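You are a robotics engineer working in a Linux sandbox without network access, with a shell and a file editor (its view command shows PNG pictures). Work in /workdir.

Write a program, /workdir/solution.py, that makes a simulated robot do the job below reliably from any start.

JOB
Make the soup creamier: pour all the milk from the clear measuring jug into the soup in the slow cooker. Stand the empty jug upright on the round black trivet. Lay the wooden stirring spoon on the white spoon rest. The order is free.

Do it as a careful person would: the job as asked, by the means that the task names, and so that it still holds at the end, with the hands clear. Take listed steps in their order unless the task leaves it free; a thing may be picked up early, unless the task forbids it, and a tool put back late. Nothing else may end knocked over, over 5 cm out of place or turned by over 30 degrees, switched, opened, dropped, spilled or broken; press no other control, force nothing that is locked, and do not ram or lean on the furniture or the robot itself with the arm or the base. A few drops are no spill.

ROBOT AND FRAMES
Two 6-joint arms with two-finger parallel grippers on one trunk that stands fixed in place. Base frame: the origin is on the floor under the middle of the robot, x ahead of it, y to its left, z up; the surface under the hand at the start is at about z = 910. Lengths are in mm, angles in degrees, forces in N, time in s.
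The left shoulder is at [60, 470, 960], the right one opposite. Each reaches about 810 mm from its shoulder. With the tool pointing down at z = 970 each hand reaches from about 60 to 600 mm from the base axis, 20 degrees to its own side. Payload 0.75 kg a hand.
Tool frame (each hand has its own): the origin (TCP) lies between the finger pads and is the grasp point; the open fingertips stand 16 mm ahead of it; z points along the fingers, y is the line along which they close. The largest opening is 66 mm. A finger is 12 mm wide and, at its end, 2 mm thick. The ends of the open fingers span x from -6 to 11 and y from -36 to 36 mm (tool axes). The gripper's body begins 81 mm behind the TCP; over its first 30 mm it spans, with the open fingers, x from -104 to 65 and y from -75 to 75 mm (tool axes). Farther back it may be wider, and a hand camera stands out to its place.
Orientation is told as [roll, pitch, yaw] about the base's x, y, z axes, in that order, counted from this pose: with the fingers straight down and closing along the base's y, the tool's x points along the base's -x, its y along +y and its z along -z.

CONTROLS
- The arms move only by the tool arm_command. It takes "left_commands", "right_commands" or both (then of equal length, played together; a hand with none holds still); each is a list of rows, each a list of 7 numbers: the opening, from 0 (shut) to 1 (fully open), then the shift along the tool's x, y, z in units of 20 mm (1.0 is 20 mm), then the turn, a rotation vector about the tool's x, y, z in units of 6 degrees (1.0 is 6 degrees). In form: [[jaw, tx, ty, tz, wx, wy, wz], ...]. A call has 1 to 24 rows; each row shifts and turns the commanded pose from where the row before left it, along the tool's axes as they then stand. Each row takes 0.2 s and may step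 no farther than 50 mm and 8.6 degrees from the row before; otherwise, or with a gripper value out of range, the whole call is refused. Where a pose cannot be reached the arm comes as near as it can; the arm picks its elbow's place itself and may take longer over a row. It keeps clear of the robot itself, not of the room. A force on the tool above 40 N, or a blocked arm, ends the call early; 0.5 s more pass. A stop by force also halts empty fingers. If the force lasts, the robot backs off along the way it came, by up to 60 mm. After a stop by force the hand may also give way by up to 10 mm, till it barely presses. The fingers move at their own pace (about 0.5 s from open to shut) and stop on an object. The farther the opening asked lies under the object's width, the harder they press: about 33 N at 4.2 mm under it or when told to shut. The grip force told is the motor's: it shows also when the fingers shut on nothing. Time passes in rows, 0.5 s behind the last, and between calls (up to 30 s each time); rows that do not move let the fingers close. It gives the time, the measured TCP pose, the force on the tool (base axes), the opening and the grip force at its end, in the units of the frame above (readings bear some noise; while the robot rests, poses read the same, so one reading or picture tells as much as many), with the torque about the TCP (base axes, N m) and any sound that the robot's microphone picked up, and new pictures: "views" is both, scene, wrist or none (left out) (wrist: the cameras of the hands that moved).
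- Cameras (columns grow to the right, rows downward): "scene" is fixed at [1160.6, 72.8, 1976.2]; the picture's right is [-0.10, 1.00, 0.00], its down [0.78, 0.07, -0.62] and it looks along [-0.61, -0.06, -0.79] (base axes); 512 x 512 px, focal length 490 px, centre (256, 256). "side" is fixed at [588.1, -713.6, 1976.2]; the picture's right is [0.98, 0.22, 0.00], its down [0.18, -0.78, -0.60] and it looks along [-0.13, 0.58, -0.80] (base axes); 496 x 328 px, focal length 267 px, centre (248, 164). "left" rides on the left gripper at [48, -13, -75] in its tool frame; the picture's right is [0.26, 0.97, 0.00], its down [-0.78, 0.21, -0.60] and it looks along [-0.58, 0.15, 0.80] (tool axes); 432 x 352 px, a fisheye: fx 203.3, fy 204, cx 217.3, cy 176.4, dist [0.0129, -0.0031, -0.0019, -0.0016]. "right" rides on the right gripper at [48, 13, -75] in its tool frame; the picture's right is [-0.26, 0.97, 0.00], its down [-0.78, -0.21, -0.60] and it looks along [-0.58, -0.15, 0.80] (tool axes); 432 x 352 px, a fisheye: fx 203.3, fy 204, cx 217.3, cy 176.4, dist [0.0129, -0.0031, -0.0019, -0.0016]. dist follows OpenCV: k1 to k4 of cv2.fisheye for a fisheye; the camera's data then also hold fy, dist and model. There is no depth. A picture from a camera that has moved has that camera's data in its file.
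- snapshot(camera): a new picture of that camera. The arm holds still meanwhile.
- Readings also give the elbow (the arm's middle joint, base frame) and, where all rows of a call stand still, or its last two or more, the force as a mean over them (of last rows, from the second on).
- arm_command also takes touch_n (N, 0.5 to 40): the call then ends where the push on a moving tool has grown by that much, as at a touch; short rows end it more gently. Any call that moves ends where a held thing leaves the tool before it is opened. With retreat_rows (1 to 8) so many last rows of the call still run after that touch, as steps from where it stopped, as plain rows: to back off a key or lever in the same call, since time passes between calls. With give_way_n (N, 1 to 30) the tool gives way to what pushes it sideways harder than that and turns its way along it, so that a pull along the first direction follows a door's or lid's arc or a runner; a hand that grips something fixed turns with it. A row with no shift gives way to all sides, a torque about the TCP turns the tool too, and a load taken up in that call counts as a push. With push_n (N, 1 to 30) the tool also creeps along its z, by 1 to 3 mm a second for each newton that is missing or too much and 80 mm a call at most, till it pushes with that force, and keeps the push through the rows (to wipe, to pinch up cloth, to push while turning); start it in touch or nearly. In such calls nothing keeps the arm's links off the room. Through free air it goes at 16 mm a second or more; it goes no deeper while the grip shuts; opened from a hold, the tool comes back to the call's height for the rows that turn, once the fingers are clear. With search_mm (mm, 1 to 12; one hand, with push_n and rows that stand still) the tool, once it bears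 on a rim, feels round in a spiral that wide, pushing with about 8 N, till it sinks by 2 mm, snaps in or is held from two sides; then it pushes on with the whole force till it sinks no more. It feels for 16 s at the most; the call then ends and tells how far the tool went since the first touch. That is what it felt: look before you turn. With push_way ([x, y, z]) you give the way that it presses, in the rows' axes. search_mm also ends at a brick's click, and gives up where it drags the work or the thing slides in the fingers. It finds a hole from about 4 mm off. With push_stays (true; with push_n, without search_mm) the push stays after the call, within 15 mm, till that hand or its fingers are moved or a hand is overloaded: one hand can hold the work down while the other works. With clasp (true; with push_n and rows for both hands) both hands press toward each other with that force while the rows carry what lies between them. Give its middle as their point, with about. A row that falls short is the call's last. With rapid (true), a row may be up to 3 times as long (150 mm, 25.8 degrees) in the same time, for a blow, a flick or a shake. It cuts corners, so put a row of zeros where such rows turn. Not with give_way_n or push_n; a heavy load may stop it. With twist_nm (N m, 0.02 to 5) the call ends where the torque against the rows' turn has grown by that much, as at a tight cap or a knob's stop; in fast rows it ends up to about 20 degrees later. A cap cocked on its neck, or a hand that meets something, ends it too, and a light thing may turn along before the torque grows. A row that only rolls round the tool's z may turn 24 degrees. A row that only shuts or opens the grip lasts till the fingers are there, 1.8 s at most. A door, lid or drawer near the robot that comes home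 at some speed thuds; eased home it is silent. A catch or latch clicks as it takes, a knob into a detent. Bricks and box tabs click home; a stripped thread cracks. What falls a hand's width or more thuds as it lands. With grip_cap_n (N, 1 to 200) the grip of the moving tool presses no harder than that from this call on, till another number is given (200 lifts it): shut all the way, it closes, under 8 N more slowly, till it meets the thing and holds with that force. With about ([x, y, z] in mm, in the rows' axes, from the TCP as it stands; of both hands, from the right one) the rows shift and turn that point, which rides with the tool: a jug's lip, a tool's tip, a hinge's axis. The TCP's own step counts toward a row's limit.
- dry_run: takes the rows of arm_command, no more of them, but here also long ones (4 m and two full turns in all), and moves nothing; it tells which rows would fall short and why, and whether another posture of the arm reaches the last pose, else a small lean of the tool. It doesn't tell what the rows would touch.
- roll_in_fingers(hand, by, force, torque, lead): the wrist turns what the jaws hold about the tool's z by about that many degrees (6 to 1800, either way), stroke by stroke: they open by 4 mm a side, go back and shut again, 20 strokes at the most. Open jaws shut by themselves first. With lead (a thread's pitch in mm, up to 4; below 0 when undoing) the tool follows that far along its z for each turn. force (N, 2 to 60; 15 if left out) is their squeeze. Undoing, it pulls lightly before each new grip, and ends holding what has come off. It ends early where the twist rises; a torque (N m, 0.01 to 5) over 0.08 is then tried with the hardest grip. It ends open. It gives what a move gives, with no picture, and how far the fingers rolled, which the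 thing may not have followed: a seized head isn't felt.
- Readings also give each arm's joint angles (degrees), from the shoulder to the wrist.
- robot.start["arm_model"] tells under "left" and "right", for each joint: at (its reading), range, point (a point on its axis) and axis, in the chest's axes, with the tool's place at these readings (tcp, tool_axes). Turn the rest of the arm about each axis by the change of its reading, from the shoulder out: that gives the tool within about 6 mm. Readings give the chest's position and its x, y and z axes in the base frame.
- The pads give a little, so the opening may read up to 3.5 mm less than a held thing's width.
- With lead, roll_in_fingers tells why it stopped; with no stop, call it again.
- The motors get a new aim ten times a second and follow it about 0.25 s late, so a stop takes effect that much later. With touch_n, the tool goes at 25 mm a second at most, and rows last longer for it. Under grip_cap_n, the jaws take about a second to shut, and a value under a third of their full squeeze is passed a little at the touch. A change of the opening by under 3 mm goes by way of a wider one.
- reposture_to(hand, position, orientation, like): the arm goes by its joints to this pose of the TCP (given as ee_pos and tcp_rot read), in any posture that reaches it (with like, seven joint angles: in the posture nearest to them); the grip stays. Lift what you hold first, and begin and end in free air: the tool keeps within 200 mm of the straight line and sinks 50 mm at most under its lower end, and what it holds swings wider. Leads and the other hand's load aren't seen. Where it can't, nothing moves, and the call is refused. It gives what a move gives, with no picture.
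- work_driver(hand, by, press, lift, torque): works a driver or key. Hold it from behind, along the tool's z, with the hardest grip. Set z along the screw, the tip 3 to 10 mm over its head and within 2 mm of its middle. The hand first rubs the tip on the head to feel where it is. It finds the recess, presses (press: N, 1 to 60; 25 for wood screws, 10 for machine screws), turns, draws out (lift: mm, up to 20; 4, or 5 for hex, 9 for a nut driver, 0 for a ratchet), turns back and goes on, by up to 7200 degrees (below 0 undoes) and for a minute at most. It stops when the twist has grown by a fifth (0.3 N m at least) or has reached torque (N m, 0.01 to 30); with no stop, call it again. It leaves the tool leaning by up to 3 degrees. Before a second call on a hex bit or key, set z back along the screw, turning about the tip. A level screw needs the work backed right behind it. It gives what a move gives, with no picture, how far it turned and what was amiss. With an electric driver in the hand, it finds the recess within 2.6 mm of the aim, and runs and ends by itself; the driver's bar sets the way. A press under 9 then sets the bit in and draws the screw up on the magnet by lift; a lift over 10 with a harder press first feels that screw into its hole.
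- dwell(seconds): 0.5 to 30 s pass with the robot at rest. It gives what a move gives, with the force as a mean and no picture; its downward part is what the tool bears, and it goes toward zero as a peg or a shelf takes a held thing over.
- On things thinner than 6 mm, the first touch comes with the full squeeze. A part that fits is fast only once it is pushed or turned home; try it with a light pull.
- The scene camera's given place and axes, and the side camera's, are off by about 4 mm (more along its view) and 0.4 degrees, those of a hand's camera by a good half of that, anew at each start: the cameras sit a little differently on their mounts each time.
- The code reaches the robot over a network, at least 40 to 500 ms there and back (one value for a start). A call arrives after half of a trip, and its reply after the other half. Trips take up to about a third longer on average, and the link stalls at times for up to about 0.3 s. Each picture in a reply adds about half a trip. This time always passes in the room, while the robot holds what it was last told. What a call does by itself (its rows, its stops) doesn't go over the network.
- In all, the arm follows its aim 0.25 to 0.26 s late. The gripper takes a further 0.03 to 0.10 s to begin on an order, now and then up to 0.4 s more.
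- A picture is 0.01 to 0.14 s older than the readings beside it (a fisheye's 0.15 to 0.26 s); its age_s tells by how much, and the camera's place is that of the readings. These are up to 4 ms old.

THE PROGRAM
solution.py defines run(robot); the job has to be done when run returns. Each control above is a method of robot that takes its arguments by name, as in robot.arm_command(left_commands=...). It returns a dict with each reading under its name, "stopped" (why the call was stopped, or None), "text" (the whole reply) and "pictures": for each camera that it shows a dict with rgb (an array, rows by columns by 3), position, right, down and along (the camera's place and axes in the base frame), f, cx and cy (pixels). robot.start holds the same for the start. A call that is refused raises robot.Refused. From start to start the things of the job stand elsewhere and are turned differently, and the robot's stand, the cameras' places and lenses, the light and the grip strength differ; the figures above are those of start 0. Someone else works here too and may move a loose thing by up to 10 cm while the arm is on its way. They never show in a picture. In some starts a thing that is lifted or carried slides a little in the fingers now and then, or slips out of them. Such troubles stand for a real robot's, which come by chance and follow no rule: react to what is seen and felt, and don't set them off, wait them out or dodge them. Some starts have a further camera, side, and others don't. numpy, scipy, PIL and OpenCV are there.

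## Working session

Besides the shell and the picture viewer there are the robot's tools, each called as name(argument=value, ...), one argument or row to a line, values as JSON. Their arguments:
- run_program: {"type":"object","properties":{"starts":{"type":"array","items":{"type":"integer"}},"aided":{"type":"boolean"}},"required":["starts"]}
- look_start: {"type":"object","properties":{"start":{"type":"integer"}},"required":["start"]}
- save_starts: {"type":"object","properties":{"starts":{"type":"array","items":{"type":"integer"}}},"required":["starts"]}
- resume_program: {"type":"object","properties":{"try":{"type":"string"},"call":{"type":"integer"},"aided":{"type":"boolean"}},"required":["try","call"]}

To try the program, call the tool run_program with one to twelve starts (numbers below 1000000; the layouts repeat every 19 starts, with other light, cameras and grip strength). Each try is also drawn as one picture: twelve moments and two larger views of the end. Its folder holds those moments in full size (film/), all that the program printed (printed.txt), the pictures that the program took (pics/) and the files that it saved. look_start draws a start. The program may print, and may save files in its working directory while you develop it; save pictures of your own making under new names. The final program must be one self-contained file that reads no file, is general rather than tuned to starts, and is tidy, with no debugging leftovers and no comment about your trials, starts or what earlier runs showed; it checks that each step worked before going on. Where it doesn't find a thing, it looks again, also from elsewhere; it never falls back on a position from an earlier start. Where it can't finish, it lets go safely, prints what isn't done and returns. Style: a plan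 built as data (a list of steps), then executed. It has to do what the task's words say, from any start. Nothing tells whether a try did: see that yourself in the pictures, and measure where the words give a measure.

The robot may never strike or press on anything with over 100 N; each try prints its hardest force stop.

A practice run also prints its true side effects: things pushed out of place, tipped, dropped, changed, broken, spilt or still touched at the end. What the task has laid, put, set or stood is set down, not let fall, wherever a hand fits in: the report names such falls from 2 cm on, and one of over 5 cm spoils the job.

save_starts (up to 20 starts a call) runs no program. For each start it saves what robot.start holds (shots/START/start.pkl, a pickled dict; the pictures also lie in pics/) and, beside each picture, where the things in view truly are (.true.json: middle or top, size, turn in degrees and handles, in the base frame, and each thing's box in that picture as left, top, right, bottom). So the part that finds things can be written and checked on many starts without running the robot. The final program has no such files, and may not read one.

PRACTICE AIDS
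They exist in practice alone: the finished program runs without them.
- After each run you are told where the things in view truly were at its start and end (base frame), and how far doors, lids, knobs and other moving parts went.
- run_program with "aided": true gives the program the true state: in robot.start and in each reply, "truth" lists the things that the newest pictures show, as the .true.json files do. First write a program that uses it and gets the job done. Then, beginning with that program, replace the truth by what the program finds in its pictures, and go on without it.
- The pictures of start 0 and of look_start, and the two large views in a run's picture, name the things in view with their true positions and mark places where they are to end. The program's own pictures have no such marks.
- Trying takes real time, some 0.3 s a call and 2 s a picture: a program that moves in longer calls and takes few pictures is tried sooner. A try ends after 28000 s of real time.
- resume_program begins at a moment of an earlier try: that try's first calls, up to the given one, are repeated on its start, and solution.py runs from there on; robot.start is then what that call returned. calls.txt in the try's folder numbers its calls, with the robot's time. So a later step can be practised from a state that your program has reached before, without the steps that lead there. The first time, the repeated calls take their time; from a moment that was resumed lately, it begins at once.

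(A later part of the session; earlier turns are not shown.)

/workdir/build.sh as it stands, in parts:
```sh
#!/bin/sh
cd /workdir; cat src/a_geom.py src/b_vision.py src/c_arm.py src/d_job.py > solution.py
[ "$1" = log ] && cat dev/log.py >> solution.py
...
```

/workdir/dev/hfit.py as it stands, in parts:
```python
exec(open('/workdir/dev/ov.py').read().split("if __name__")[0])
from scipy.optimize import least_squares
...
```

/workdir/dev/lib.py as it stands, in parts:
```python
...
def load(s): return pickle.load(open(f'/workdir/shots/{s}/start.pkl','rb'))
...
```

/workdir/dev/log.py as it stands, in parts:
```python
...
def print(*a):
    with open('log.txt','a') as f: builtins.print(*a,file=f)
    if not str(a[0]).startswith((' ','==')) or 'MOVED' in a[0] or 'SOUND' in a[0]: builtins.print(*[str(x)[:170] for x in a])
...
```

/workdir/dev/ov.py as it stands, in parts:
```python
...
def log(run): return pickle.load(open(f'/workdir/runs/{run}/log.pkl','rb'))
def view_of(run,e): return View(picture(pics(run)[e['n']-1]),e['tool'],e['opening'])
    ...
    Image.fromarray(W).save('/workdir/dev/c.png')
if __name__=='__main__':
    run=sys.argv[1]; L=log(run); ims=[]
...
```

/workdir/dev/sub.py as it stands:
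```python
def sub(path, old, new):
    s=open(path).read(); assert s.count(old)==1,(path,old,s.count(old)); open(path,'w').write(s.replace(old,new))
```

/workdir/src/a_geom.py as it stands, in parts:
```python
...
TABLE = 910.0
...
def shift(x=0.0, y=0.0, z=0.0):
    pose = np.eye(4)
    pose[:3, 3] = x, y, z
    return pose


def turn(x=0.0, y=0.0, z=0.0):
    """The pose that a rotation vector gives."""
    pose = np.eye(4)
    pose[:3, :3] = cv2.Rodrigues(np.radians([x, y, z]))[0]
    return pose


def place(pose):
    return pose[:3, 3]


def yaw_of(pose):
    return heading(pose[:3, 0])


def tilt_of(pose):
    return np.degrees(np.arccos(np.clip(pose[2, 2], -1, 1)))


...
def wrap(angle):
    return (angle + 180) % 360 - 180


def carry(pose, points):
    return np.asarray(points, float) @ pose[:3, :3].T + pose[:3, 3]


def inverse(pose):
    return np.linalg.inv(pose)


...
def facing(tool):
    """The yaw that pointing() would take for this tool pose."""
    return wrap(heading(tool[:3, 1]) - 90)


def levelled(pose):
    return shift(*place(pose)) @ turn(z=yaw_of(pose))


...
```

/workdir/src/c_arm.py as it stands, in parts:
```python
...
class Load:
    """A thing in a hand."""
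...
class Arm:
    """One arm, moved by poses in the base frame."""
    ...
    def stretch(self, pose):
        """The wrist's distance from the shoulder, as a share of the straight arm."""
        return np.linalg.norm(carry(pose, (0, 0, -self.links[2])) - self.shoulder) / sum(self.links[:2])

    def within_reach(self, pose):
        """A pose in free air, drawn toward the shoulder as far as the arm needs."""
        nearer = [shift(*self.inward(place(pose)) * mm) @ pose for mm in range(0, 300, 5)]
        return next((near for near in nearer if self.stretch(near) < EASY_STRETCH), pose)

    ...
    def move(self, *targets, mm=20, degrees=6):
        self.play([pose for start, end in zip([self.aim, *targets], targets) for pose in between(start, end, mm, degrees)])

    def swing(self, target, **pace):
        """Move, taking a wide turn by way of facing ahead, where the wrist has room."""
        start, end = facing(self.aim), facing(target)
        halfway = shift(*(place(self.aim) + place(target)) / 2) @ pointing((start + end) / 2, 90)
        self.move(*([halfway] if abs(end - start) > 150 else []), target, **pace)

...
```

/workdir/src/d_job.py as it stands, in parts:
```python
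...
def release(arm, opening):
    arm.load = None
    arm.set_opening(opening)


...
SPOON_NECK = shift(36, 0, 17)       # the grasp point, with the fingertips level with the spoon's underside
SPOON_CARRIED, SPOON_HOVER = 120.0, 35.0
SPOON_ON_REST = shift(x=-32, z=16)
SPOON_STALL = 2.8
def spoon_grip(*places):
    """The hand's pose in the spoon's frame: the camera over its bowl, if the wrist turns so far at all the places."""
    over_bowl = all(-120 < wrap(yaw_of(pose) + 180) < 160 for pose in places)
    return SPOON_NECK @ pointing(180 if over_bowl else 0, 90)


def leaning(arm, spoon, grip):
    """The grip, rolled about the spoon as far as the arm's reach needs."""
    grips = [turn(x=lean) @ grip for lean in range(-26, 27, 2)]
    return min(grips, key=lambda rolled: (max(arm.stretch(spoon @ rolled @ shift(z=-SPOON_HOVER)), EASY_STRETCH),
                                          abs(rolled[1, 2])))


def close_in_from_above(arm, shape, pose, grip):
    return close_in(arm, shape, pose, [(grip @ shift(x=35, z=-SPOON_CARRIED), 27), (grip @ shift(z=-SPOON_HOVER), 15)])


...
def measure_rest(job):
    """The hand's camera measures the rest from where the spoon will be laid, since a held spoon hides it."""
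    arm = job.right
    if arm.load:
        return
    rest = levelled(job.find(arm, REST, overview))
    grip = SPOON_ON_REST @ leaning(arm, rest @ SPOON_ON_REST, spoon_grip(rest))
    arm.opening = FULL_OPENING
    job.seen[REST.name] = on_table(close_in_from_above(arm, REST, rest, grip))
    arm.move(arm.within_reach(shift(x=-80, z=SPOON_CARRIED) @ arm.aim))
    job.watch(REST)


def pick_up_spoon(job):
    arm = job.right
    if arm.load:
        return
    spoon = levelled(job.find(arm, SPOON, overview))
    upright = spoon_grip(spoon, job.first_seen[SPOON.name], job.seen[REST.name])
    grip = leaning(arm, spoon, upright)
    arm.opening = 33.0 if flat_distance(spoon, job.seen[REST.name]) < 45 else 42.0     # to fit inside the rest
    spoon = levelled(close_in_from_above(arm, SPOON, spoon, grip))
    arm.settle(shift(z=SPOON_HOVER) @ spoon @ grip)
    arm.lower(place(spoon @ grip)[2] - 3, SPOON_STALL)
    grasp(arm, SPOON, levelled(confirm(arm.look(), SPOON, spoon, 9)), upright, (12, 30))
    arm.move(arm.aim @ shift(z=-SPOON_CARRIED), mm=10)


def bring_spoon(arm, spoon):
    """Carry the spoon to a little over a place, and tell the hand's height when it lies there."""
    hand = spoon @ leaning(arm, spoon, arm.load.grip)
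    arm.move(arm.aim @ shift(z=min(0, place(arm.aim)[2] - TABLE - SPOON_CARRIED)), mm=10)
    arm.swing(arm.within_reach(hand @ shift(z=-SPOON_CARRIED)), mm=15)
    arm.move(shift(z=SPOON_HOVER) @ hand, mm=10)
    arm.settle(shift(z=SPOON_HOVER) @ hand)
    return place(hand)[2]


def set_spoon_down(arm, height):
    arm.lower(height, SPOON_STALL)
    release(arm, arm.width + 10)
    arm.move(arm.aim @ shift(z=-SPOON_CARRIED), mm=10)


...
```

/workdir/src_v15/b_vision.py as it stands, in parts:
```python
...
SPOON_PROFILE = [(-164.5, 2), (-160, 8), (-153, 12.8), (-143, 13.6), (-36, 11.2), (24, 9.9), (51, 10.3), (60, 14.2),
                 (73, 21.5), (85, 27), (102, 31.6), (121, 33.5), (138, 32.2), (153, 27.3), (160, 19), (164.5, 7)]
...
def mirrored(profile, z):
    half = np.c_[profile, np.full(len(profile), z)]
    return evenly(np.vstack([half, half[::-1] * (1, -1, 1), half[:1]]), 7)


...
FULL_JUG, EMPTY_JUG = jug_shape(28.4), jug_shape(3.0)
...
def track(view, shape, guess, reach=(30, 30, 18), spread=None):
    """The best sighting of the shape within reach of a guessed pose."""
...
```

View /workdir/runs/021_start56/film.png

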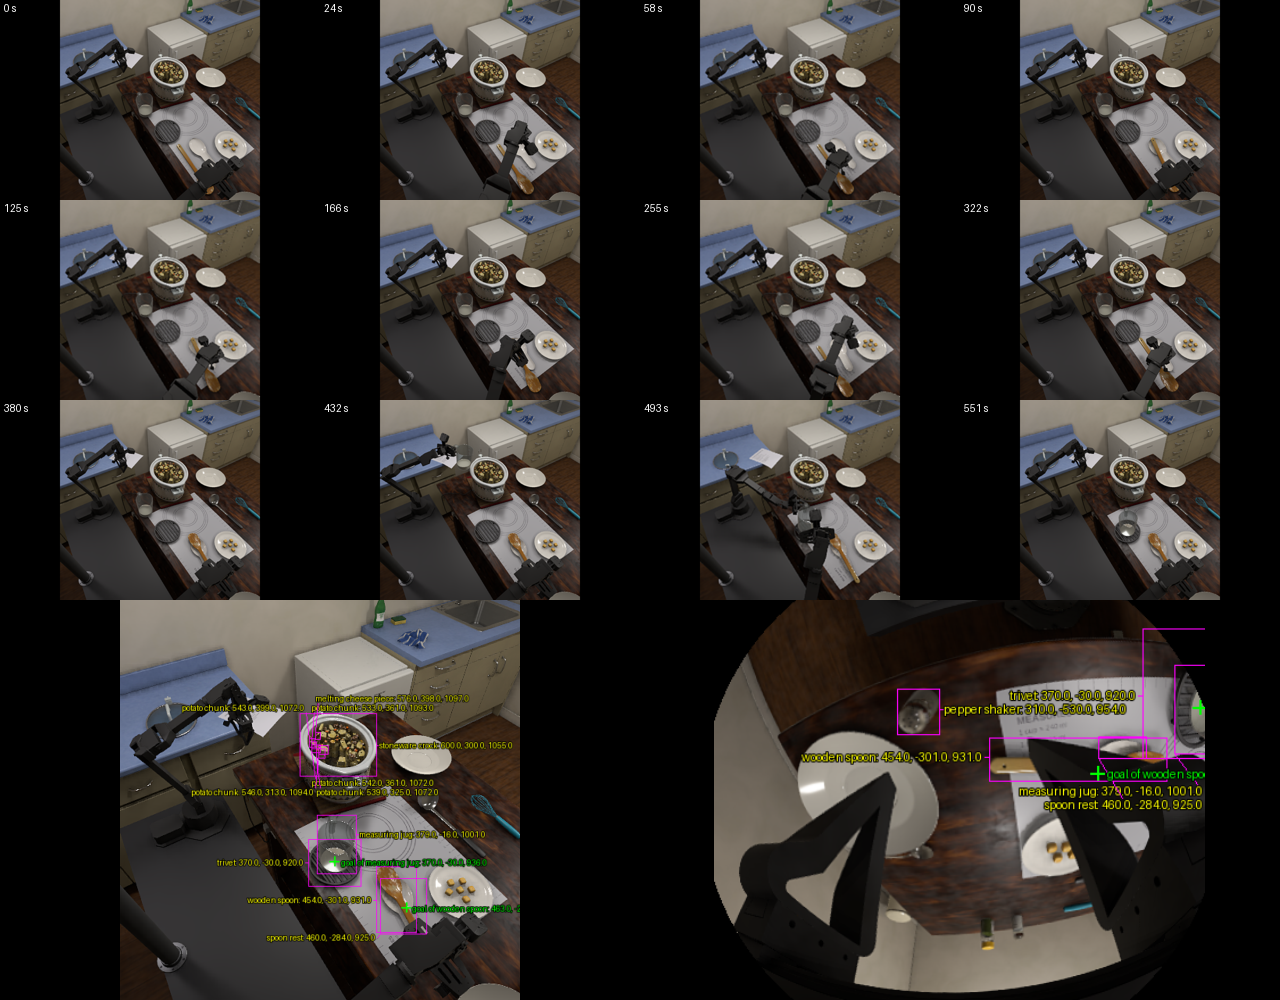

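```bash
cd /workdir && awk '/grasped t 318/{f=1} /== find_crock/{f=0} f' runs/021_start56/log.txt | grep -vE "scene search|side search" | sed -E 's/ q \[[^]]*\]//; s/ err \[[^]]*\]//; s/  +/ /g' | cut -c1-170 | tail -14; echo; grep -B3 -A7 "left the tool" runs/01[4-7]*/log.txt runs/021_start63/log.txt | grep -E "grasped|left the tool|SOUND|scene search wooden" | sed -E 's/ q \[[^]]*\]//; s/ err \[[^]]*\]//; s/  +/ /g; s/; the commanded.*//; s/merit.*true/true/; s/runs.//; s/.log.txt//' | cut -c1-190; ls runs/021_start56; grep -n "" runs/021_start56/calls.txt | sed -n '38,46p' | cut -c1-200
```

```text
 right lower t 356 [ 459.4 -275.7 945.3] F [3.6, 1.1, 7.9] tw 0.03 gf 29.6 w 22.1 true [ 454. -301. 932.] yaw 79.0 tilt 9 z [917.0, 948.0] 
 right lower t 357 [ 460.1 -275.1 944.2] F [5.5, 2.7, 13.2] tw 0.00 gf 28.2 w 22.1 true [ 455. -301. 931.] yaw 79.0 tilt 9 z [915.0, 948.0] 
 right lower t 359 [ 460.9 -275.1 942.9] F [7.7, 3.7, 17.2] tw 0.02 gf 28.7 w 22.2 true [ 456. -300. 931.] yaw 79.0 tilt 7 z [915.0, 946.0] 
 right lower t 360 [ 459.4 -275.6 943.2] F [-4.2, -2.0, 6.1] tw -0.04 gf 28.9 w 22.1 true [ 454. -301. 931.] yaw 79.0 tilt 9 z [916.0, 947.0] 
 right released t 362 [ 459.6 -275.2 944.5] F [-4.8, -2.5, -1.9] tw -0.01 gf 0.0 w 32.0 
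 true [ 454. -301. 931.] yaw 79.0 tilt 9 z [916.0, 947.0]
 true [ 454. -301. 931.] yaw 79.0 tilt 2 z [920.0, 942.0]
 right move t 368 [ 459.6 -275.4 1043.9] F [-1.6, -0.6, -8.3] tw -0.01 gf 0.0 w 32.0 
== check_spoon
 right move t 372 [ 372.4 -276.7 1138. ] F [10.9, 9.9, 10.3] tw 0.05 gf 0.0 w 65.9 
 #53 right track wooden spoon [ 445.4 -310.1 922.2 79.3 4.2 -0.1] merit 0.94 fit 0.94 shown 1.00 col 0.93 true [ 454. -301. 931.] yaw 79.0 tilt 2 z [920.0, 942.0]
 #53 right track spoon rest [ 448.4 -281.3 907.3 76. 0. 0.7] merit 0.77 fit 0.88 shown 0.53 col 0.70 true [ 460. -284. 925.] yaw 78.0 tilt 12 z [901.0, 949.0]
== park
 right move t 377 [ 304.1 -468. 1155. ] F [8.9, 0.9, 3.6] tw 0.08 gf 0.1 w 65.9 

016_start13- right grasped t 55 [ 347.5 -265.6 927.4] F [-4.7, -3.6, -0.1] w 22.0 true [ 350. -298. 917.] yaw 90.0 tilt 4 z [909.0, 925.0] 
016_start13: right move t 58 [ 347.4 -265.1 983.7] F [3.3, 3.5, 6.5] w 0.1 stopped in row 9 (right hand): the held thing left the tool
021_start63: right move t 71 [ 520. -491.6 993.7] F [-13.2, -0.6, -6.1] tw -0.00 gf 26.3 w 0.0 stopped in row 9 (right hand): the held thing left the tool
021_start63- #16 scene search wooden spoon [ 546.6 -478.5 911.4 -100.3 -0.1 0.1] true [ 550. -471. 929.] yaw -100.0 tilt 172 z [908.0, 950.0]
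calls.txt
film
film.png
log.pkl
log.txt
pics
printed.txt
solution.py
38:38 59.6 s arm_command
39:39 60.9 s arm_command
40:40 62.0 s arm_command
41:41 63.2 s arm_command
42:42 64.3 s arm_command
43:43 65.5 s arm_command
44:44 66.6 s arm_command
45:45 67.7 s arm_command
46:46 68.2 s snapshot
```

```bash
cd /workdir && awk '/== stand_jug/{f=1} f' runs/021_start63/log.txt | grep -vE " lower t" | sed -E 's/ q \[[^]]*\]//; s/ err \[[^]]*\]//; s/  +/ /g' | cut -c1-200 | head -40
```

```text
== stand_jug
 #56 scene search trivet [ 422.4 -127.6 915. -5.6 -0.2 0.1] merit 0.86 fit 0.86 shown 0.86 col 0.97 true [ 420. -130. 920.] yaw 90.0 tilt 0 z [911.0, 929.0]
 #57 side search trivet [ 419.4 -138. 912.8 -2.7 0.3 0.1] merit 0.95 fit 0.95 shown 1.00 col 0.99 true [ 420. -130. 920.] yaw 90.0 tilt 0 z [911.0, 929.0]
 right move t 334 [ 328. -326.2 1227.8] F [-9.3, -3.1, -8.9] tw 0.00 gf 0.1 w 66.1 
 #58 right track trivet [ 416.1 -105.6 934.9 -4.2 3.7 0.5] merit 0.97 fit 0.97 shown 1.00 col 0.96 true [ 420. -130. 920.] yaw 90.0 tilt 0 z [911.0, 929.0]
 left move t 344 [ 462.5 -25.8 1110.8] F [-0.7, -1.9, 4.7] tw 0.07 gf 33.2 w 4.8 true [ 401. -103.1 1073. ] yaw 60.0 tilt 6 z [991.0, 1156.0] 
 #59 right track trivet [ 415.7 -106.4 935.8 -2.9 3.7 0.6] merit 0.94 fit 0.94 shown 1.00 col 0.98 true [ 420. -130. 920.] yaw 90.0 tilt 0 z [911.0, 929.0]
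 #59 right track measuring jug (empty) [ 390.6 -99.9 1007.8 60. 2.3 2.2] merit 0.52 fit 0.52 shown 0.91 col 1.00 true [ 400. -102.1 1033. ] yaw 60.0 tilt 6 z [950.0, 1116.0]
 left move t 350 [ 487.1 -33.6 1066.9] F [0.5, -2.7, 5.1] tw 0.06 gf 32.8 w 4.8 true [ 426. -110.1 1026. ] yaw 60.0 tilt 8 z [942.0, 1111.0] 
 #60 right track trivet [ 415.7 -107.7 936. -0.3 4.9 1.4] merit 0.91 fit 0.91 shown 1.00 col 0.97 true [ 420. -130. 920.] yaw 90.0 tilt 0 z [911.0, 929.0]
 #60 right track measuring jug (empty) [ 417.2 -100. 995.9 59.3 4.7 1.3] merit 0.55 fit 0.55 shown 0.99 col 1.00 true [ 426. -110.1 1026. ] yaw 60.0 tilt 8 z [941.0, 1110.0]
 REPOSTURE {'hand': 'left', 'position': [488.1200121217833, -31.45955920037929, 1028.772928156322], 'orientation': [7.934498161665006, -75.6517483918527, -36.05262817406923], 'like': [57.8, 30.6, 0.0,
stand jug: the left arm did not get there: out of reach
== draw_back
 left move t 369 [ 414.2 6.3 1027.2] F [8.7, -15.2, -3.6] tw 0.10 gf 0.0 w 37.9 
 left move t 374 [ 300.6 467.3 1153.6] F [-8.7, -0.6, -11.2] tw 0.01 gf 0.0 w 65.8 
 right move t 378 [ 299.2 -468.7 1165.5] F [0.7, 1.1, 4.1] tw -0.05 gf 0.0 w 66.1 
== find_crock
 #61 scene search slow cooker [654.5 206. 919.4 76. -0.5 0.3] merit 0.75 fit 0.75 shown 1.00 col 1.00 true [ 650. 200. 1055.] yaw 76.0 tilt 0 z [984.0, 1127.0]
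 #62 side search slow cooker [649.2 189.1 912.1 76.1 0.1 0.1] merit 0.96 fit 0.96 shown 1.00 col 1.00 true [ 650. 200. 1055.] yaw 76.0 tilt 0 z [984.0, 1127.0]
== pick_up_jug
 #63 scene search measuring jug (empty) [ 421.8 -125.6 917.9 62.4 0.2 -0.3] merit 0.79 fit 0.79 shown 0.98 col 1.00 true [ 427.6 -116.5 1001. ] yaw 63.0 tilt 0 z [929.0, 1074.0]
 #64 side search measuring jug (empty) [ 421.4 -110.2 913.5 -123.4 0.1 -0. ] merit 0.79 fit 0.79 shown 1.00 col 1.00 true [ 427.6 -116.5 1001. ] yaw 63.0 tilt 0 z [929.0, 1074.0]
 left move t 387 [ 195.5 71.1 1177.9] F [0.2, 16.7, -11.9] tw 0.11 gf 0.0 w 65.8 
 #65 left track measuring jug (empty) [ 430.7 -113.8 931.6 -138. -1.9 0.8] merit 0.57 fit 0.57 shown 0.81 col 1.00 true [ 427.6 -116.5 1001. ] yaw 63.0 tilt 0 z [929.0, 1074.0]
 #65 left search measuring jug (empty) [ 430.7 -113.4 931.9 66.4 -2. 0.8] merit 0.87 fit 0.87 shown 0.67 col 1.00 true [ 427.6 -116.5 1001. ] yaw 63.0 tilt 0 z [929.0, 1074.0]
 left move t 392 [ 369.6 17.4 1127.6] F [-8.2, 15.8, -8.4] tw 0.02 gf 0.1 w 65.8 
 #66 left track measuring jug (empty) [ 426.1 -119.2 934.6 64.9 -2.4 1.6] merit 0.81 fit 0.81 shown 0.82 col 1.00 true [ 427.6 -116.5 1001. ] yaw 63.0 tilt 0 z [929.0, 1074.0]
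 left move t 399 [ 388.5 12.4 1050.7] F [1.1, -1.6, 4.5] tw -0.01 gf 0.0 w 65.8 
 #67 left track measuring jug (empty) [ 432.7 -116.9 937.8 67. -3.4 0.6] merit 0.77 fit 0.81 shown 0.57 col 0.99 true [ 427.6 -116.5 1001. ] yaw 63.0 tilt 0 z [929.0, 1074.0]
 #68 left track measuring jug (empty) [ 446.6 -121.7 937.6 66.8 -5. -5.6] merit 0.48 fit 0.69 shown 0.42 col 0.92 true [ 427.6 -116.5 1001. ] yaw 63.0 tilt 0 z [929.0, 1074.0]
 #69 left track measuring jug (empty) [ 440.6 -120.4 935.4 67.1 -4.5 -3.1] merit 0.00 fit 0.75 shown 0.28 col 0.00 true [ 427.6 -116.5 1001. ] yaw 63.0 tilt 0 z [929.0, 1074.0]
 left grasped t 421 [ 478.1 -28.4 1029.7] F [6.8, -11.0, 0.5] tw -0.37 gf 32.9 w 6.6 true [ 428.9 -116.6 1002. ] yaw 64.0 tilt 1 z [928.0, 1075.0] 
== lift_jug
 left move t 423 [ 478.2 -28.6 1050.4] F [-0.5, -1.2, -10.0] tw 0.15 gf 33.0 w 6.2 true [ 430.1 -115.7 1017. ] yaw 65.0 tilt 5 z [936.0, 1098.0] 
 left move t 427 [ 428.8 30.3 1259.1] F [1.5, -1.5, -9.4] tw 0.11 gf 33.1 w 6.2 true [ 381.1 -52.7 1224. ] yaw 65.0 tilt 12 z [1132.0, 1317.0] 
== pour_milk
== stand_jug
 #70 scene search trivet [ 422.4 -127.6 915.3 -5.8 -0.2 0.1] merit 0.85 fit 0.85 shown 0.86 col 0.98 true [ 420. -130. 920.] yaw 90.0 tilt 0 z [910.0, 930.0]
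 #71 side search trivet [ 419.4 -138.1 912.9 -3.1 0.3 0.1] merit 0.95 fit 0.95 shown 1.00 col 0.99 true [ 420. -130. 920.] yaw 90.0 tilt 0 z [910.0, 930.0]
```

```bash
cd /workdir && grep -n -B7 -A4 "REPOSTURE" runs/021_start63/log.txt | sed -E 's/  +/ /g' | cut -c1-330; grep -n -A3 "SHORT" runs/021_start63/log.txt | cut -c1-400 | head -5; echo; for r in 014_start9 015_start6 016_start13 021_start63; do echo $r; grep -B4 -A1 "slipped out" runs/$r/log.txt | sed -E 's/ q \[[^]]*\]//; s/ err \[[^]]*\]//; s/  +/ /g; s/; the commanded.*//' | cut -c1-190; done
```

```text
211- left lower t 358 [ 488. -31.8 1045.5] err [-0.1 -0.3 4.7] F [2.9, -3.2, 6.1] tw -0.38 gf 32.2 w 4.7 q [ 58. 30. 79. -96. 29. 103.] true [ 426. -109.1 1007. ] yaw 60.0 tilt 6 z [925.0, 1088.0] 
212- left lower t 358 [ 487.9 -32. 1044.5] err [-0.2 -0.5 7.7] F [1.8, -1.5, 8.2] tw -0.41 gf 33.3 w 4.7 q [ 58. 30. 79. -97. 29. 104.] true [ 426. -110.1 1006. ] yaw 60.0 tilt 5 z [926.0, 1087.0] 
213- left lower t 359 [ 488.3 -32.3 1042.8] err [ 0.2 -0.8 10. ] F [1.7, -1.4, 8.8] tw -0.47 gf 33.7 w 4.8 q [ 58. 30. 80. -98. 29. 106.] true [ 426. -111.1 1006. ] yaw 60.0 tilt 5 z [926.0, 1085.0] 
214- left lower t 360 [ 488.7 -32.3 1041.1] err [ 0.6 -0.8 12.3] F [2.8, -1.3, 10.2] tw -0.61 gf 33.1 w 4.8 q [ 58. 30. 80. -98. 30. 107.] true [ 427. -111.1 1005. ] yaw 60.0 tilt 4 z [927.0, 1083.0] 
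215- left lower t 361 [ 489. -32.4 1039.1] err [ 0.9 -0.9 14.3] F [2.0, -0.3, 11.1] tw -0.77 gf 32.8 w 4.9 q [ 58. 30. 80. -100. 30. 109.] true [ 427. -112.1 1004. ] yaw 60.0 tilt 3 z [927.0, 1081.0] 
216- left lower t 362 [ 489.7 -31.1 1036.6] err [ 1.6 0.4 15.8] F [1.2, 0.5, 11.3] tw -0.83 gf 32.6 w 5.0 q [ 58. 31. 80. -101. 30. 111.] true [ 428.2 -111.2 1003. ] yaw 61.0 tilt 2 z [928.0, 1078.0] 
217- left lower t 363 [ 490.2 -29.8 1034.5] err [2.1 1.7 5.7] F [-5.1, 8.8, 4.3] tw -0.91 gf 32.7 w 5.2 q [ 58. 31. 80. -99. 30. 109.] true [ 428.2 -111.2 1002. ] yaw 61.0 tilt 1 z [927.0, 1077.0] 
218: REPOSTURE {'hand': 'left', 'position': [488.1200121217833, -31.45955920037929, 1028.772928156322], 'orientation': [7.934498161665006, -75.6517483918527, -36.05262817406923], 'like': [57.8, 30.6, 0.0, 80.1, -98.9, 29.9, 109.9]}
219-stand jug: the left arm did not get there: out of reach
220-== draw_back
221- left move t 369 [ 414.2 6.3 1027.2] err [ 3.2 -3. -23.7] F [8.7, -15.2, -3.6] tw 0.10 gf 0.0 w 37.9 q [ 64. 19. 99. -102. 35. 112.] 
222- left move t 374 [ 300.6 467.3 1153.6] err [-0.2 -2.1 -4.4] F [-8.7, -0.6, -11.2] tw 0.01 gf 0.0 w 65.8 q [ 1. -19. 92. 0. 108. 1.] 

014_start9
015_start6
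 right lower t 56 [ 399.4 -360.6 928.4] F [-4.8, -1.5, 2.6] w 41.9 
 #13 right track wooden spoon [ 395.6 -388.6 908.6 86.1 1.7 -2.9] merit 0.67 fit 0.67 shown 0.79 col 0.92 true [ 399. -400. 917.] yaw 90.0 tilt 4 z [909.0, 925.0]
 right grasped t 60 [ 398.6 -360.8 928.3] F [-5.7, -1.3, 1.1] w 22.5 true [ 401. -394. 917.] yaw 90.0 tilt 3 z [909.0, 924.0] 
 right move t 64 [ 400.7 -360.7 1033.5] F [1.8, 0.6, -8.5] w 0.0 
pick up spoon: the wooden spoon slipped out of the right hand
== draw_back
016_start13
 right lower t 51 [ 348.8 -265.8 927.4] F [-0.6, -2.3, 2.3] w 41.8 
 #13 right track wooden spoon [ 344.7 -305.6 908.2 86.5 3.3 0.1] merit 0.90 fit 0.90 shown 0.81 col 0.84 true [ 349. -300. 917.] yaw 90.0 tilt 3 z [909.0, 925.0]
 right grasped t 55 [ 347.5 -265.6 927.4] F [-4.7, -3.6, -0.1] w 22.0 true [ 350. -298. 917.] yaw 90.0 tilt 4 z [909.0, 925.0] 
 right move t 58 [ 347.4 -265.1 983.7] F [3.3, 3.5, 6.5] w 0.1 stopped in row 9 (right hand): the held thing left the tool
pick up spoon: the wooden spoon slipped out of the right hand
== draw_back
021_start63
 #14 scene search spoon rest [ 522.6 -488.6 912.7 -94.8 -0.1 0.1] merit 0.90 fit 0.90 shown 1.00 col 0.96 true [ 521. -486. 925.] yaw -94.0 tilt 8 z [903.0, 946.0]
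 #15 side search spoon rest [ 517.6 -497.4 907.9 -94.1 -0.2 0. ] merit 0.90 fit 0.90 shown 1.00 col 0.94 true [ 521. -486. 925.] yaw -94.0 tilt 8 z [903.0, 946.0]
 right move t 68 [ 518.3 -491.7 1061.8] F [-18.2, 2.1, -8.9] tw 0.00 gf 33.2 w 22.1 true [ 521. -462. 1046.] yaw -96.0 tilt 9 z [1014.0, 1079.0] 
 right move t 71 [ 520. -491.6 993.7] F [-13.2, -0.6, -6.1] tw -0.00 gf 26.3 w 0.0 stopped in row 9 (right hand): the held thing left the tool
lay spoon: the wooden spoon slipped out of the right hand
== draw_back
```

```bash
cd /workdir && awk '$2>70 && $2<100' runs/021_start56/calls.txt | tr '\n' ';'; echo; awk '$2>140 && $2<165' runs/021_start56/calls.txt | tr '\n' ';'; cat > solution.py <<'EOF'
def run(robot):
    r = robot.dwell(seconds=1)
    print(r["time"], r["right_gripper_width"], r["right_ee_pos"])
EOF
```

```text
47 70.4 s arm_command;48 72.0 s arm_command;49 75.3 s arm_command;50 75.8 s snapshot;51 77.4 s snapshot;52 79.5 s arm_command;53 81.6 s arm_command;54 84.4 s arm_command;55 87.2 s arm_command;56 89.8 s arm_command;57 90.3 s snapshot;58 92.0 s snapshot;59 95.9 s arm_command;60 97.0 s arm_command;61 97.5 s snapshot;62 98.9 s snapshot;
93 140.8 s arm_command;94 141.3 s snapshot;95 143.6 s arm_command;96 145.1 s arm_command;97 148.1 s arm_command;98 150.5 s arm_command;99 153.4 s arm_command;100 156.5 s arm_command;101 157.0 s snapshot;102 159.0 s snapshot;103 163.0 s arm_command;104 164.1 s arm_command;105 164.5 s snapshot;
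```

resume_program(
  try="runs/021_start56",
  call=55,
  aided=true,
)

```text
start 56: the program ran to its end; ended at 87 s after 1 calls; force stops 0; side effects: wooden spoon was dropped, not set down; picture: runs/022_start56/film.png
truly, at the start (base frame, mm): measuring jug middle [330.0, 215.0, 983.0], turned 90.0 degrees; stoneware crock middle [600.0, 300.0, 1055.0], turned 76.0 degrees; trivet middle [370.0, -30.0, 920.0], turned 90.0 degrees; wooden spoon middle [364.0, -313.0, 917.0], turned -93.0 degrees; spoon rest middle [468.0, -280.0, 925.0], turned 90.0 degrees; pepper shaker middle [310.0, -530.0, 954.0], turned 130.0 degrees; carrot piece middle [540.0, 401.0, 1094.0], turned 76.0 degrees; potato chunk middle [533.0, 361.0, 1093.0], turned 76.0 degrees; potato chunk middle [543.0, 399.0, 1072.0], turned 76.0 degrees; potato chunk middle [542.0, 361.0, 1072.0], turned 76.0 degrees; beef crumble middle [550.0, 363.0, 1094.0], turned 76.0 degrees; potato chunk middle [541.0, 361.0, 1040.0], turned 76.0 degrees; melting cheese piece middle [576.0, 398.0, 1097.0], turned 76.0 degrees; potato chunk middle [539.0, 325.0, 1072.0], turned 76.0 degrees; carrot piece middle [553.0, 335.0, 1094.0], turned 76.0 degrees; potato chunk middle [547.0, 313.0, 1094.0], turned 76.0 degrees
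truly, at the end (base frame, mm): measuring jug middle [330.0, 215.0, 983.0], turned 90.0 degrees; stoneware crock middle [600.0, 300.0, 1055.0], turned 76.0 degrees; trivet middle [370.0, -30.0, 920.0], turned 90.0 degrees; wooden spoon middle [402.0, -317.0, 926.0], turned -114.0 degrees; spoon rest middle [464.0, -280.0, 925.0], turned 90.0 degrees; carrot piece middle [540.0, 401.0, 1094.0], turned 76.0 degrees; potato chunk middle [533.0, 361.0, 1093.0], turned 76.0 degrees; potato chunk middle [543.0, 399.0, 1072.0], turned 76.0 degrees; potato chunk middle [542.0, 361.0, 1072.0], turned 76.0 degrees; beef crumble middle [550.0, 363.0, 1094.0], turned 76.0 degrees; pepper shaker middle [310.0, -530.0, 954.0], turned 130.0 degrees; potato chunk middle [541.0, 361.0, 1040.0], turned 76.0 degrees; melting cheese piece middle [576.0, 398.0, 1097.0], turned 76.0 degrees; potato chunk middle [539.0, 325.0, 1072.0], turned 76.0 degrees; carrot piece middle [553.0, 335.0, 1094.0], turned 76.0 degrees; potato chunk middle [547.0, 313.0, 1094.0], turned 76.0 degrees
86.4 36.2 [374.3, -336.3, 1141.7]
```

```bash
cd /workdir && python3 - <<'EOF'
import json,glob,numpy as np
seen={}
for i in range(0,80):
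    ts=[]
    for f in glob.glob(f'/workdir/shots/{i}/pics/*.true.json'):
        t=json.load(open(f)); ts+= t if isinstance(t,list) else t.get('things',t)
    d={x['name']:x for x in ts}
    if 'trivet' not in d: continue
    c=np.array(d['trivet']['centre'][:2])
    for x in ts:
        if 'centre' in x and x['centre'][1]-c[1]<60: seen.setdefault(x['name'],set()).add((tuple((np.array(x['centre'][:2])-c).round()),tuple(x.get('size',())),tuple(x.get('foot_top_z',()))))
for k,v in seen.items():
    if k not in('wooden spoon','spoon rest'): print(k,len(v),[(tuple(map(int,a)),b,c) for a,b,c in list(v)[:2]])
EOF
```

```text
trivet 1 [((0, 0), (180.0, 180.0, 18.0), (911.0, 929.0))]
pepper shaker 1 [((-60, -500), (42.0, 42.0, 88.0), (910.0, 998.0))]
striped soup bowl 1 [((55, -645), (256.0, 256.0, 48.0), (910.0, 958.0))]
```

View /workdir/start0/pics/000_side.png

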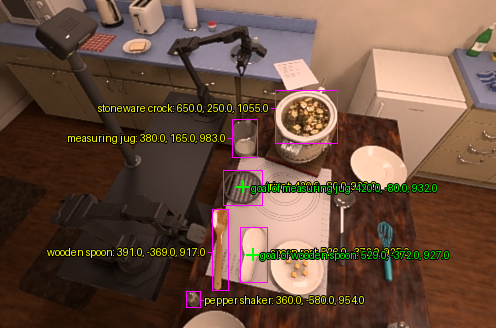

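```bash
cd /workdir && python3 - <<'EOF'
exec(open('dev/sub.py').read())
sub('src/d_job.py','''SPOON_CARRIED, SPOON_HOVER = 120.0, 35.0
''','''SPOON_VIEW, SPOON_HOVER = 120.0, 35.0
SPOON_CARRIED = TABLE + 65          # over the rest and the plates, yet low enough for a slip to do no harm
''')
sub('src/d_job.py','shift(x=35, z=-SPOON_CARRIED), 27)','shift(x=35, z=-SPOON_VIEW), 27)')
sub('src/d_job.py','shift(x=-80, z=SPOON_CARRIED) @ arm.aim','shift(x=-80, z=SPOON_VIEW) @ arm.aim')
sub('src/d_job.py','''upright, (12, 30))
    arm.move(arm.aim @ shift(z=-SPOON_CARRIED), mm=10)
''','''upright, (12, 30))
''')
sub('src/d_job.py','''    arm.move(arm.aim @ shift(z=min(0, place(arm.aim)[2] - TABLE - SPOON_CARRIED)), mm=10)
    arm.swing(arm.within_reach(hand @ shift(z=-SPOON_CARRIED)), mm=15)
''','''    lifted, arrived = (shift(z=SPOON_CARRIED + place(SPOON_NECK)[2] - place(pose)[2]) @ pose for pose in (arm.aim, hand))
    arm.move(lifted, mm=10)
    arm.swing(arm.within_reach(arrived), mm=15)
''')
sub('src/d_job.py','''    release(arm, arm.width + 10)
    arm.move(arm.aim @ shift(z=-SPOON_CARRIED), mm=10)''','''    release(arm, arm.width + 10)
    arm.move(arm.aim @ shift(z=-SPOON_VIEW), mm=10)''')
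EOF
cat > dev/sweep.py <<'EOF'
import json,glob,pickle,sys
exec(''.join(open('/workdir/src/'+f).read() for f in('a_geom.py','b_vision.py','c_arm.py','d_job.py')))
for i in range(19):
    ts=[]
    for f in glob.glob(f'/workdir/shots/{i}/pics/*.true.json'):
        t=json.load(open(f)); ts+= t if isinstance(t,list) else t.get('things',t)
    d={x['name']:x for x in ts}
    P=lambda n: shift(*d[n]['centre'][:2],TABLE)@turn(z=d[n]['yaw'])
    class R: start=pickle.load(open(f'/workdir/shots/{i}/start.pkl','rb'))
    arm=Arm(R,'right'); spoon,rest=P('wooden spoon'),P('spoon rest')
    up=spoon_grip(spoon,rest); g=leaning(arm,spoon,up); arm.aim=spoon@g; arm.load=Load('s',up,spoon,False)
    path=[]
    def play(poses): path.extend(poses); arm.aim=poses[-1]
    arm.play=play; arm.settle=lambda t:None
    bring_spoon(arm,rest@SPOON_ON_REST)
    pts=np.vstack([carry(p@inverse(g),mirrored(SPOON_PROFILE,0)) for p in path])
    tr=np.array(d['trivet']['centre'][:2])
    out=[np.linalg.norm(pts[:,:2]-(tr+o),axis=1).min()-r for o,r in(((-60,-500),21),((55,-645),128))]
    jug=np.linalg.norm(pts[:,:2]-d['measuring jug']['centre'][:2],axis=1).min()-90
    print(i,'turn %.0f'%wrap(yaw_of(rest)-yaw_of(spoon)),'shaker %.0f bowl %.0f jug %.0f'%(*out,jug),'stretch %.2f'%max(arm.stretch(p) for p in path),'facing %.0f -> %.0f'%(facing(path[0]),facing(path[-1])))
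EOF
python3 dev/sweep.py
```

```text
0 turn -17 shaker 60 bowl 34 jug 283 stretch 0.88 facing -76 -> -93
1 turn -179 shaker 54 bowl 84 jug 261 stretch 0.91 facing -90 -> 91
2 turn 172 shaker 54 bowl 46 jug 261 stretch 0.84 facing -90 -> 82
3 turn -180 shaker 54 bowl 85 jug 261 stretch 0.83 facing -90 -> 90
4 turn 176 shaker 54 bowl 86 jug 221 stretch 0.85 facing -90 -> 86
5 turn -175 shaker 40 bowl 79 jug 226 stretch 0.81 facing -100 -> 85
6 turn 176 shaker 54 bowl 33 jug 261 stretch 0.85 facing -90 -> 86
7 turn -167 shaker 54 bowl 89 jug 202 stretch 0.90 facing -90 -> 103
8 turn -171 shaker 42 bowl 77 jug 246 stretch 0.78 facing -87 -> 102
9 turn 172 shaker 23 bowl 33 jug 283 stretch 0.88 facing 89 -> -99
10 turn -5 shaker 54 bowl 19 jug 222 stretch 0.80 facing -90 -> -95
11 turn 3 shaker 54 bowl 51 jug 261 stretch 0.87 facing -90 -> -87
12 turn 174 shaker 54 bowl 87 jug 247 stretch 0.89 facing -90 -> 84
13 turn 0 shaker 54 bowl 74 jug 227 stretch 0.84 facing -90 -> -90
14 turn 177 shaker 42 bowl 75 jug 250 stretch 0.91 facing 93 -> -90
15 turn 11 shaker 54 bowl 52 jug 230 stretch 0.90 facing -90 -> -79
16 turn 3 shaker 45 bowl 73 jug 260 stretch 0.84 facing -93 -> -90
17 turn 14 shaker 30 bowl 93 jug 242 stretch 0.87 facing 88 -> 102
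18 turn -177 shaker 43 bowl 75 jug 277 stretch 0.84 facing 87 -> -90
```

```bash
cd /workdir && awk '$2>360 && $2<372' runs/021_start63/calls.txt | tr '\n' ';'; sed -n '195,210p' runs/021_start63/log.txt | sed -E 's/  +/ /g' | cut -c1-200; cat > solution.py <<'EOF'
def run(robot):
    print([l for l in robot.start["text"].split("\n") if not l.startswith(("right", "chest"))])
EOF
```

```text
275 360.1 s arm_command;276 360.9 s arm_command;277 361.8 s arm_command;278 362.7 s arm_command;279 364.1 s arm_command;280 365.0 s reposture_to;281 366.4 s arm_command;282 369.0 s arm_command; #57 side search trivet [ 419.4 -138. 912.8 -2.7 0.3 0.1] merit 0.95 fit 0.95 shown 1.00 col 0.99 true [ 420. -130. 920.] yaw 90.0 tilt 0 z [911.0, 929.0]
 right move t 334 [ 328. -326.2 1227.8] err [-4.4 -1.8 -0.1] F [-9.3, -3.1, -8.9] tw 0.00 gf 0.1 w 66.1 q [ 8. -23. 89. 31. 89. -50.] 
 #58 right track trivet [ 416.1 -105.6 934.9 -4.2 3.7 0.5] merit 0.97 fit 0.97 shown 1.00 col 0.96 true [ 420. -130. 920.] yaw 90.0 tilt 0 z [911.0, 929.0]
 left move t 344 [ 462.5 -25.8 1110.8] err [-2.3 -2.5 -2.2] F [-0.7, -1.9, 4.7] tw 0.07 gf 33.2 w 4.8 q [ 60. 23. 77. -76. 32. 82.] true [ 401. -103.1 1073. ] yaw 60.0 tilt 6 z [991.0, 1156.0] 
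 #59 right track trivet [ 415.7 -106.4 935.8 -2.9 3.7 0.6] merit 0.94 fit 0.94 shown 1.00 col 0.98 true [ 420. -130. 920.] yaw 90.0 tilt 0 z [911.0, 929.0]
 #59 right track measuring jug (empty) [ 390.6 -99.9 1007.8 60. 2.3 2.2] merit 0.52 fit 0.52 shown 0.91 col 1.00 true [ 400. -102.1 1033. ] yaw 60.0 tilt 6 z [950.0, 1116.0]
 left move t 350 [ 487.1 -33.6 1066.9] err [-1. -2.1 -1.9] F [0.5, -2.7, 5.1] tw 0.06 gf 32.8 w 4.8 q [ 58. 29. 76. -87. 30. 92.] true [ 426. -110.1 1026. ] yaw 60.0 tilt 8 z [942.0, 1111.0] 
 #60 right track trivet [ 415.7 -107.7 936. -0.3 4.9 1.4] merit 0.91 fit 0.91 shown 1.00 col 0.97 true [ 420. -130. 920.] yaw 90.0 tilt 0 z [911.0, 929.0]
 #60 right track measuring jug (empty) [ 417.2 -100. 995.9 59.3 4.7 1.3] merit 0.55 fit 0.55 shown 0.99 col 1.00 true [ 426. -110.1 1026. ] yaw 60.0 tilt 8 z [941.0, 1110.0]
 lower to 1025.9
 left lower t 353 [ 487.4 -33.8 1063.4] err [-0.7 -2.3 -1.4] F [0.4, -3.1, 4.5] tw 0.10 gf 32.8 w 4.8 q [ 58. 29. 77. -88. 30. 93.] true [ 426. -110.1 1023. ] yaw 60.0 tilt 8 z [938.0, 1107.0] 
 left lower t 354 [ 487.3 -33.3 1058.6] err [-0.8 -1.8 -2.2] F [-0.7, -2.0, 4.4] tw 0.06 gf 33.1 w 4.8 q [ 58. 29. 77. -90. 30. 95.] true [ 426. -110.1 1018. ] yaw 60.0 tilt 8 z [934.0, 1103.0] 
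 left lower t 354 [ 486.8 -33. 1054.8] err [-1.3 -1.5 -2. ] F [-0.1, -2.4, 4.5] tw 0.06 gf 32.7 w 4.8 q [ 58. 29. 78. -91. 30. 96.] true [ 426. -109.1 1014. ] yaw 60.0 tilt 8 z [929.0, 1098.0] 
 left lower t 355 [ 487.5 -32.8 1050.8] err [-0.6 -1.3 -2. ] F [-0.1, -2.4, 3.7] tw 0.08 gf 33.2 w 4.8 q [ 58. 30. 78. -92. 29. 98.] true [ 426. -109.1 1010. ] yaw 60.0 tilt 8 z [926.0, 1095.0] 
 left lower t 356 [ 487.6 -33.1 1048.6] err [-0.5 -1.6 -0.2] F [0.2, -1.9, 4.2] tw -0.02 gf 33.0 w 4.8 q [ 58. 30. 78. -93. 29. 99.] true [ 426. -109.1 1008. ] yaw 60.0 tilt 7 z [925.0, 1092.0] 
 left lower t 357 [ 487.5 -32.7 1047.4] err [-0.6 -1.2 2.6] F [1.3, -2.4, 5.6] tw -0.14 gf 33.6 w 4.7 q [ 58. 30. 79. -94. 29. 101.] true [ 426. -110.1 1008. ] yaw 60.0 tilt 7 z [925.0, 1091.0] 
```

```bash
cd /workdir && python3 dev/ov.py 021_start63 59 60 && grep -h "track measuring jug (empty)" runs/02[01]*/log.txt runs/01[79]*/log.txt | grep right | awk '{for(i=1;i<=NF;i++) if($i=="merit") printf "%s ",$(i+1)}'
```

```text
0.73 0.65 0.63 0.57 0.67 0.66 0.42 0.64 0.54 0.62 0.52 0.57 0.57 0.56 0.60 0.65 0.61 0.60 0.61 0.57 0.57 0.69 0.70 0.52 0.55 0.52 0.48 0.56 0.59 0.61 0.60 0.62 0.62 0.73 0.73 0.57 0.54 0.61 0.70 0.40 0.38 0.69 0.59 0.58 0.55 0.53 0.55 0.59 0.61 0.51 0.56 0.67 0.68 0.63 0.69 0.65 0.76 0.69 0.51 
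```

View /workdir/dev/c.png

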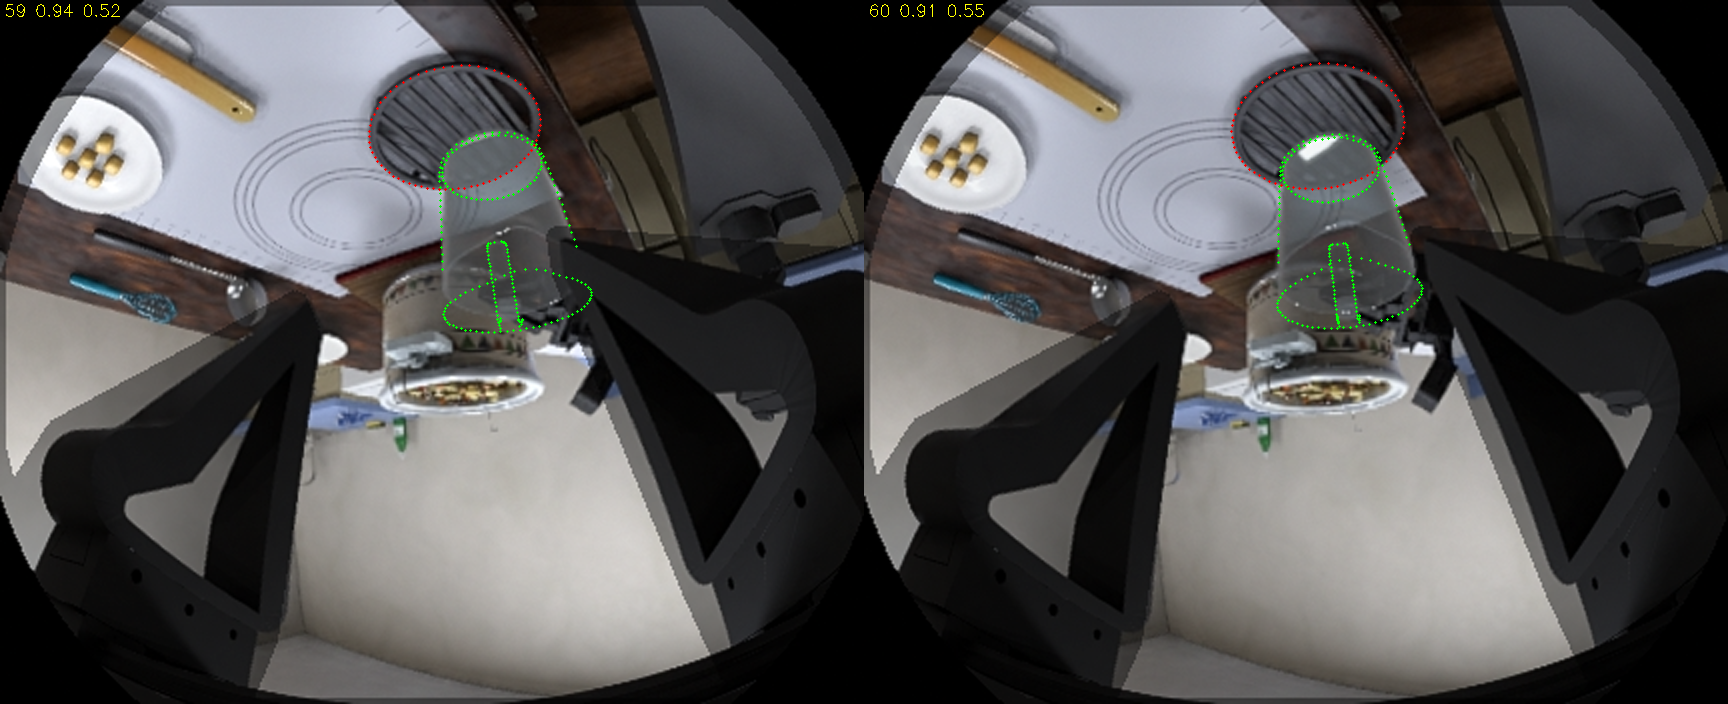

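```bash
cd /workdir && cat > dev/hang.py <<'EOF'
import sys,time
sys.argv=sys.argv[:1]+['x']
exec(open('/workdir/dev/ov.py').read().split("if __name__")[0])
rows=[]
for run in sorted(os.path.basename(os.path.dirname(f)) for f in glob.glob('/workdir/runs/*/log.pkl')):
    if run[:3] not in('016','017','018','019','021'): continue
    L=log(run)
    for k,e in enumerate(L):
        if e['cam']=='right' and e['fn']=='track' and e['shape']=='measuring jug' and L[k-1]['shape']=='trivet' and L[k-1]['n']==e['n']:
            rows.append((run,e,L[k-1]['pose']))
def score(pose,triv,T):
    j,t=T['measuring jug'],T['trivet']
    rel=inverse(shift(*place(triv))@triv@inverse(levelled(triv))@shift(*-place(triv))@shift(*place(triv)))  # undo the camera's tilt about the trivet
    R=np.eye(4); R[:3,:3]=(triv@inverse(levelled(triv)))[:3,:3]
    p=inverse(R)@shift(*-place(triv))@pose
    mid=carry(p,(14,0,73)); true=np.subtract(j['centre'],[*t['centre'][:2],TABLE])
    return np.r_[mid-true,tilt_of(p)-j['tilt']]
def multi(view,guess,tilts):
    gs=[guess@shift(z=30)@turn(x=a,y=b)@shift(z=-30) for a,b in tilts]
    return max((track(view,EMPTY_JUG,g,*e['args'][1:]) for g in gs),key=lambda s:s.matched)
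A=[];B=[]
for run,e,triv in rows:
    v=view_of(run,e); t0=time.time()
    s=multi(v,e['args'][0],[(0,0),(7,0),(-7,0),(0,7),(0,-7)])
    a,b=score(e['pose'],triv,e['truth']),score(s.pose,triv,e['truth']); A.append(a);B.append(b)
    if abs(a-b).max()>4 or abs(a[:3]).max()>12 or abs(a[3])>5: print(run,e['n'],'tilt',e['truth']['measuring jug']['tilt'],'%.2f'%e['merit'],a,'%.2f'%s.merit,b,'%.1fs'%(time.time()-t0))
print(len(A),np.sqrt(np.mean(np.square(A),0)),np.sqrt(np.mean(np.square(B),0)),np.mean(B,0))
EOF
OMP_NUM_THREADS=1 python3 dev/hang.py
```

```text
019_start42 11 tilt 5 0.56 [-3.2 -0.4 -0.2 -2.9] 0.68 [-0.5  4.7  1.5  0.4] 2.9s
021_start54 34 tilt 11 0.42 [ 1.9 -7.7  8.8 -5.2] 0.69 [-1.6  3.4 -3.4  0.6] 3.7s
021_start58 34 tilt 10 0.56 [ 4.7  6.2 -6.6 -3.3] 0.67 [ 0.9 -1.4 -3.2 -1. ] 3.6s
021_start61 35 tilt 5 0.57 [-4.6 -1.2  0.1 -3.2] 0.70 [-0.7  4.8  0.9  0.7] 2.6s
021_start63 59 tilt 6 0.52 [ -3.8 -15.1  20.7  -3.9] 0.66 [ 0.9 -1.9 -1.4  0.1] 2.8s
021_start63 60 tilt 8 0.55 [-6.  -6.9 16.1 -7.8] 0.63 [ 0.8  6.1 -5.  -1.4] 3.7s
021_start63 74 tilt 11 0.48 [ 1.2 -1.3  5.  -5.7] 0.58 [ 3.1  6.4 -6.9 -0.9] 3.1s
43 [2.1 4.4 5.  2.2] [1.4 3.8 2.6 1. ] [ 0.5  1.3 -1.8 -0. ]
```

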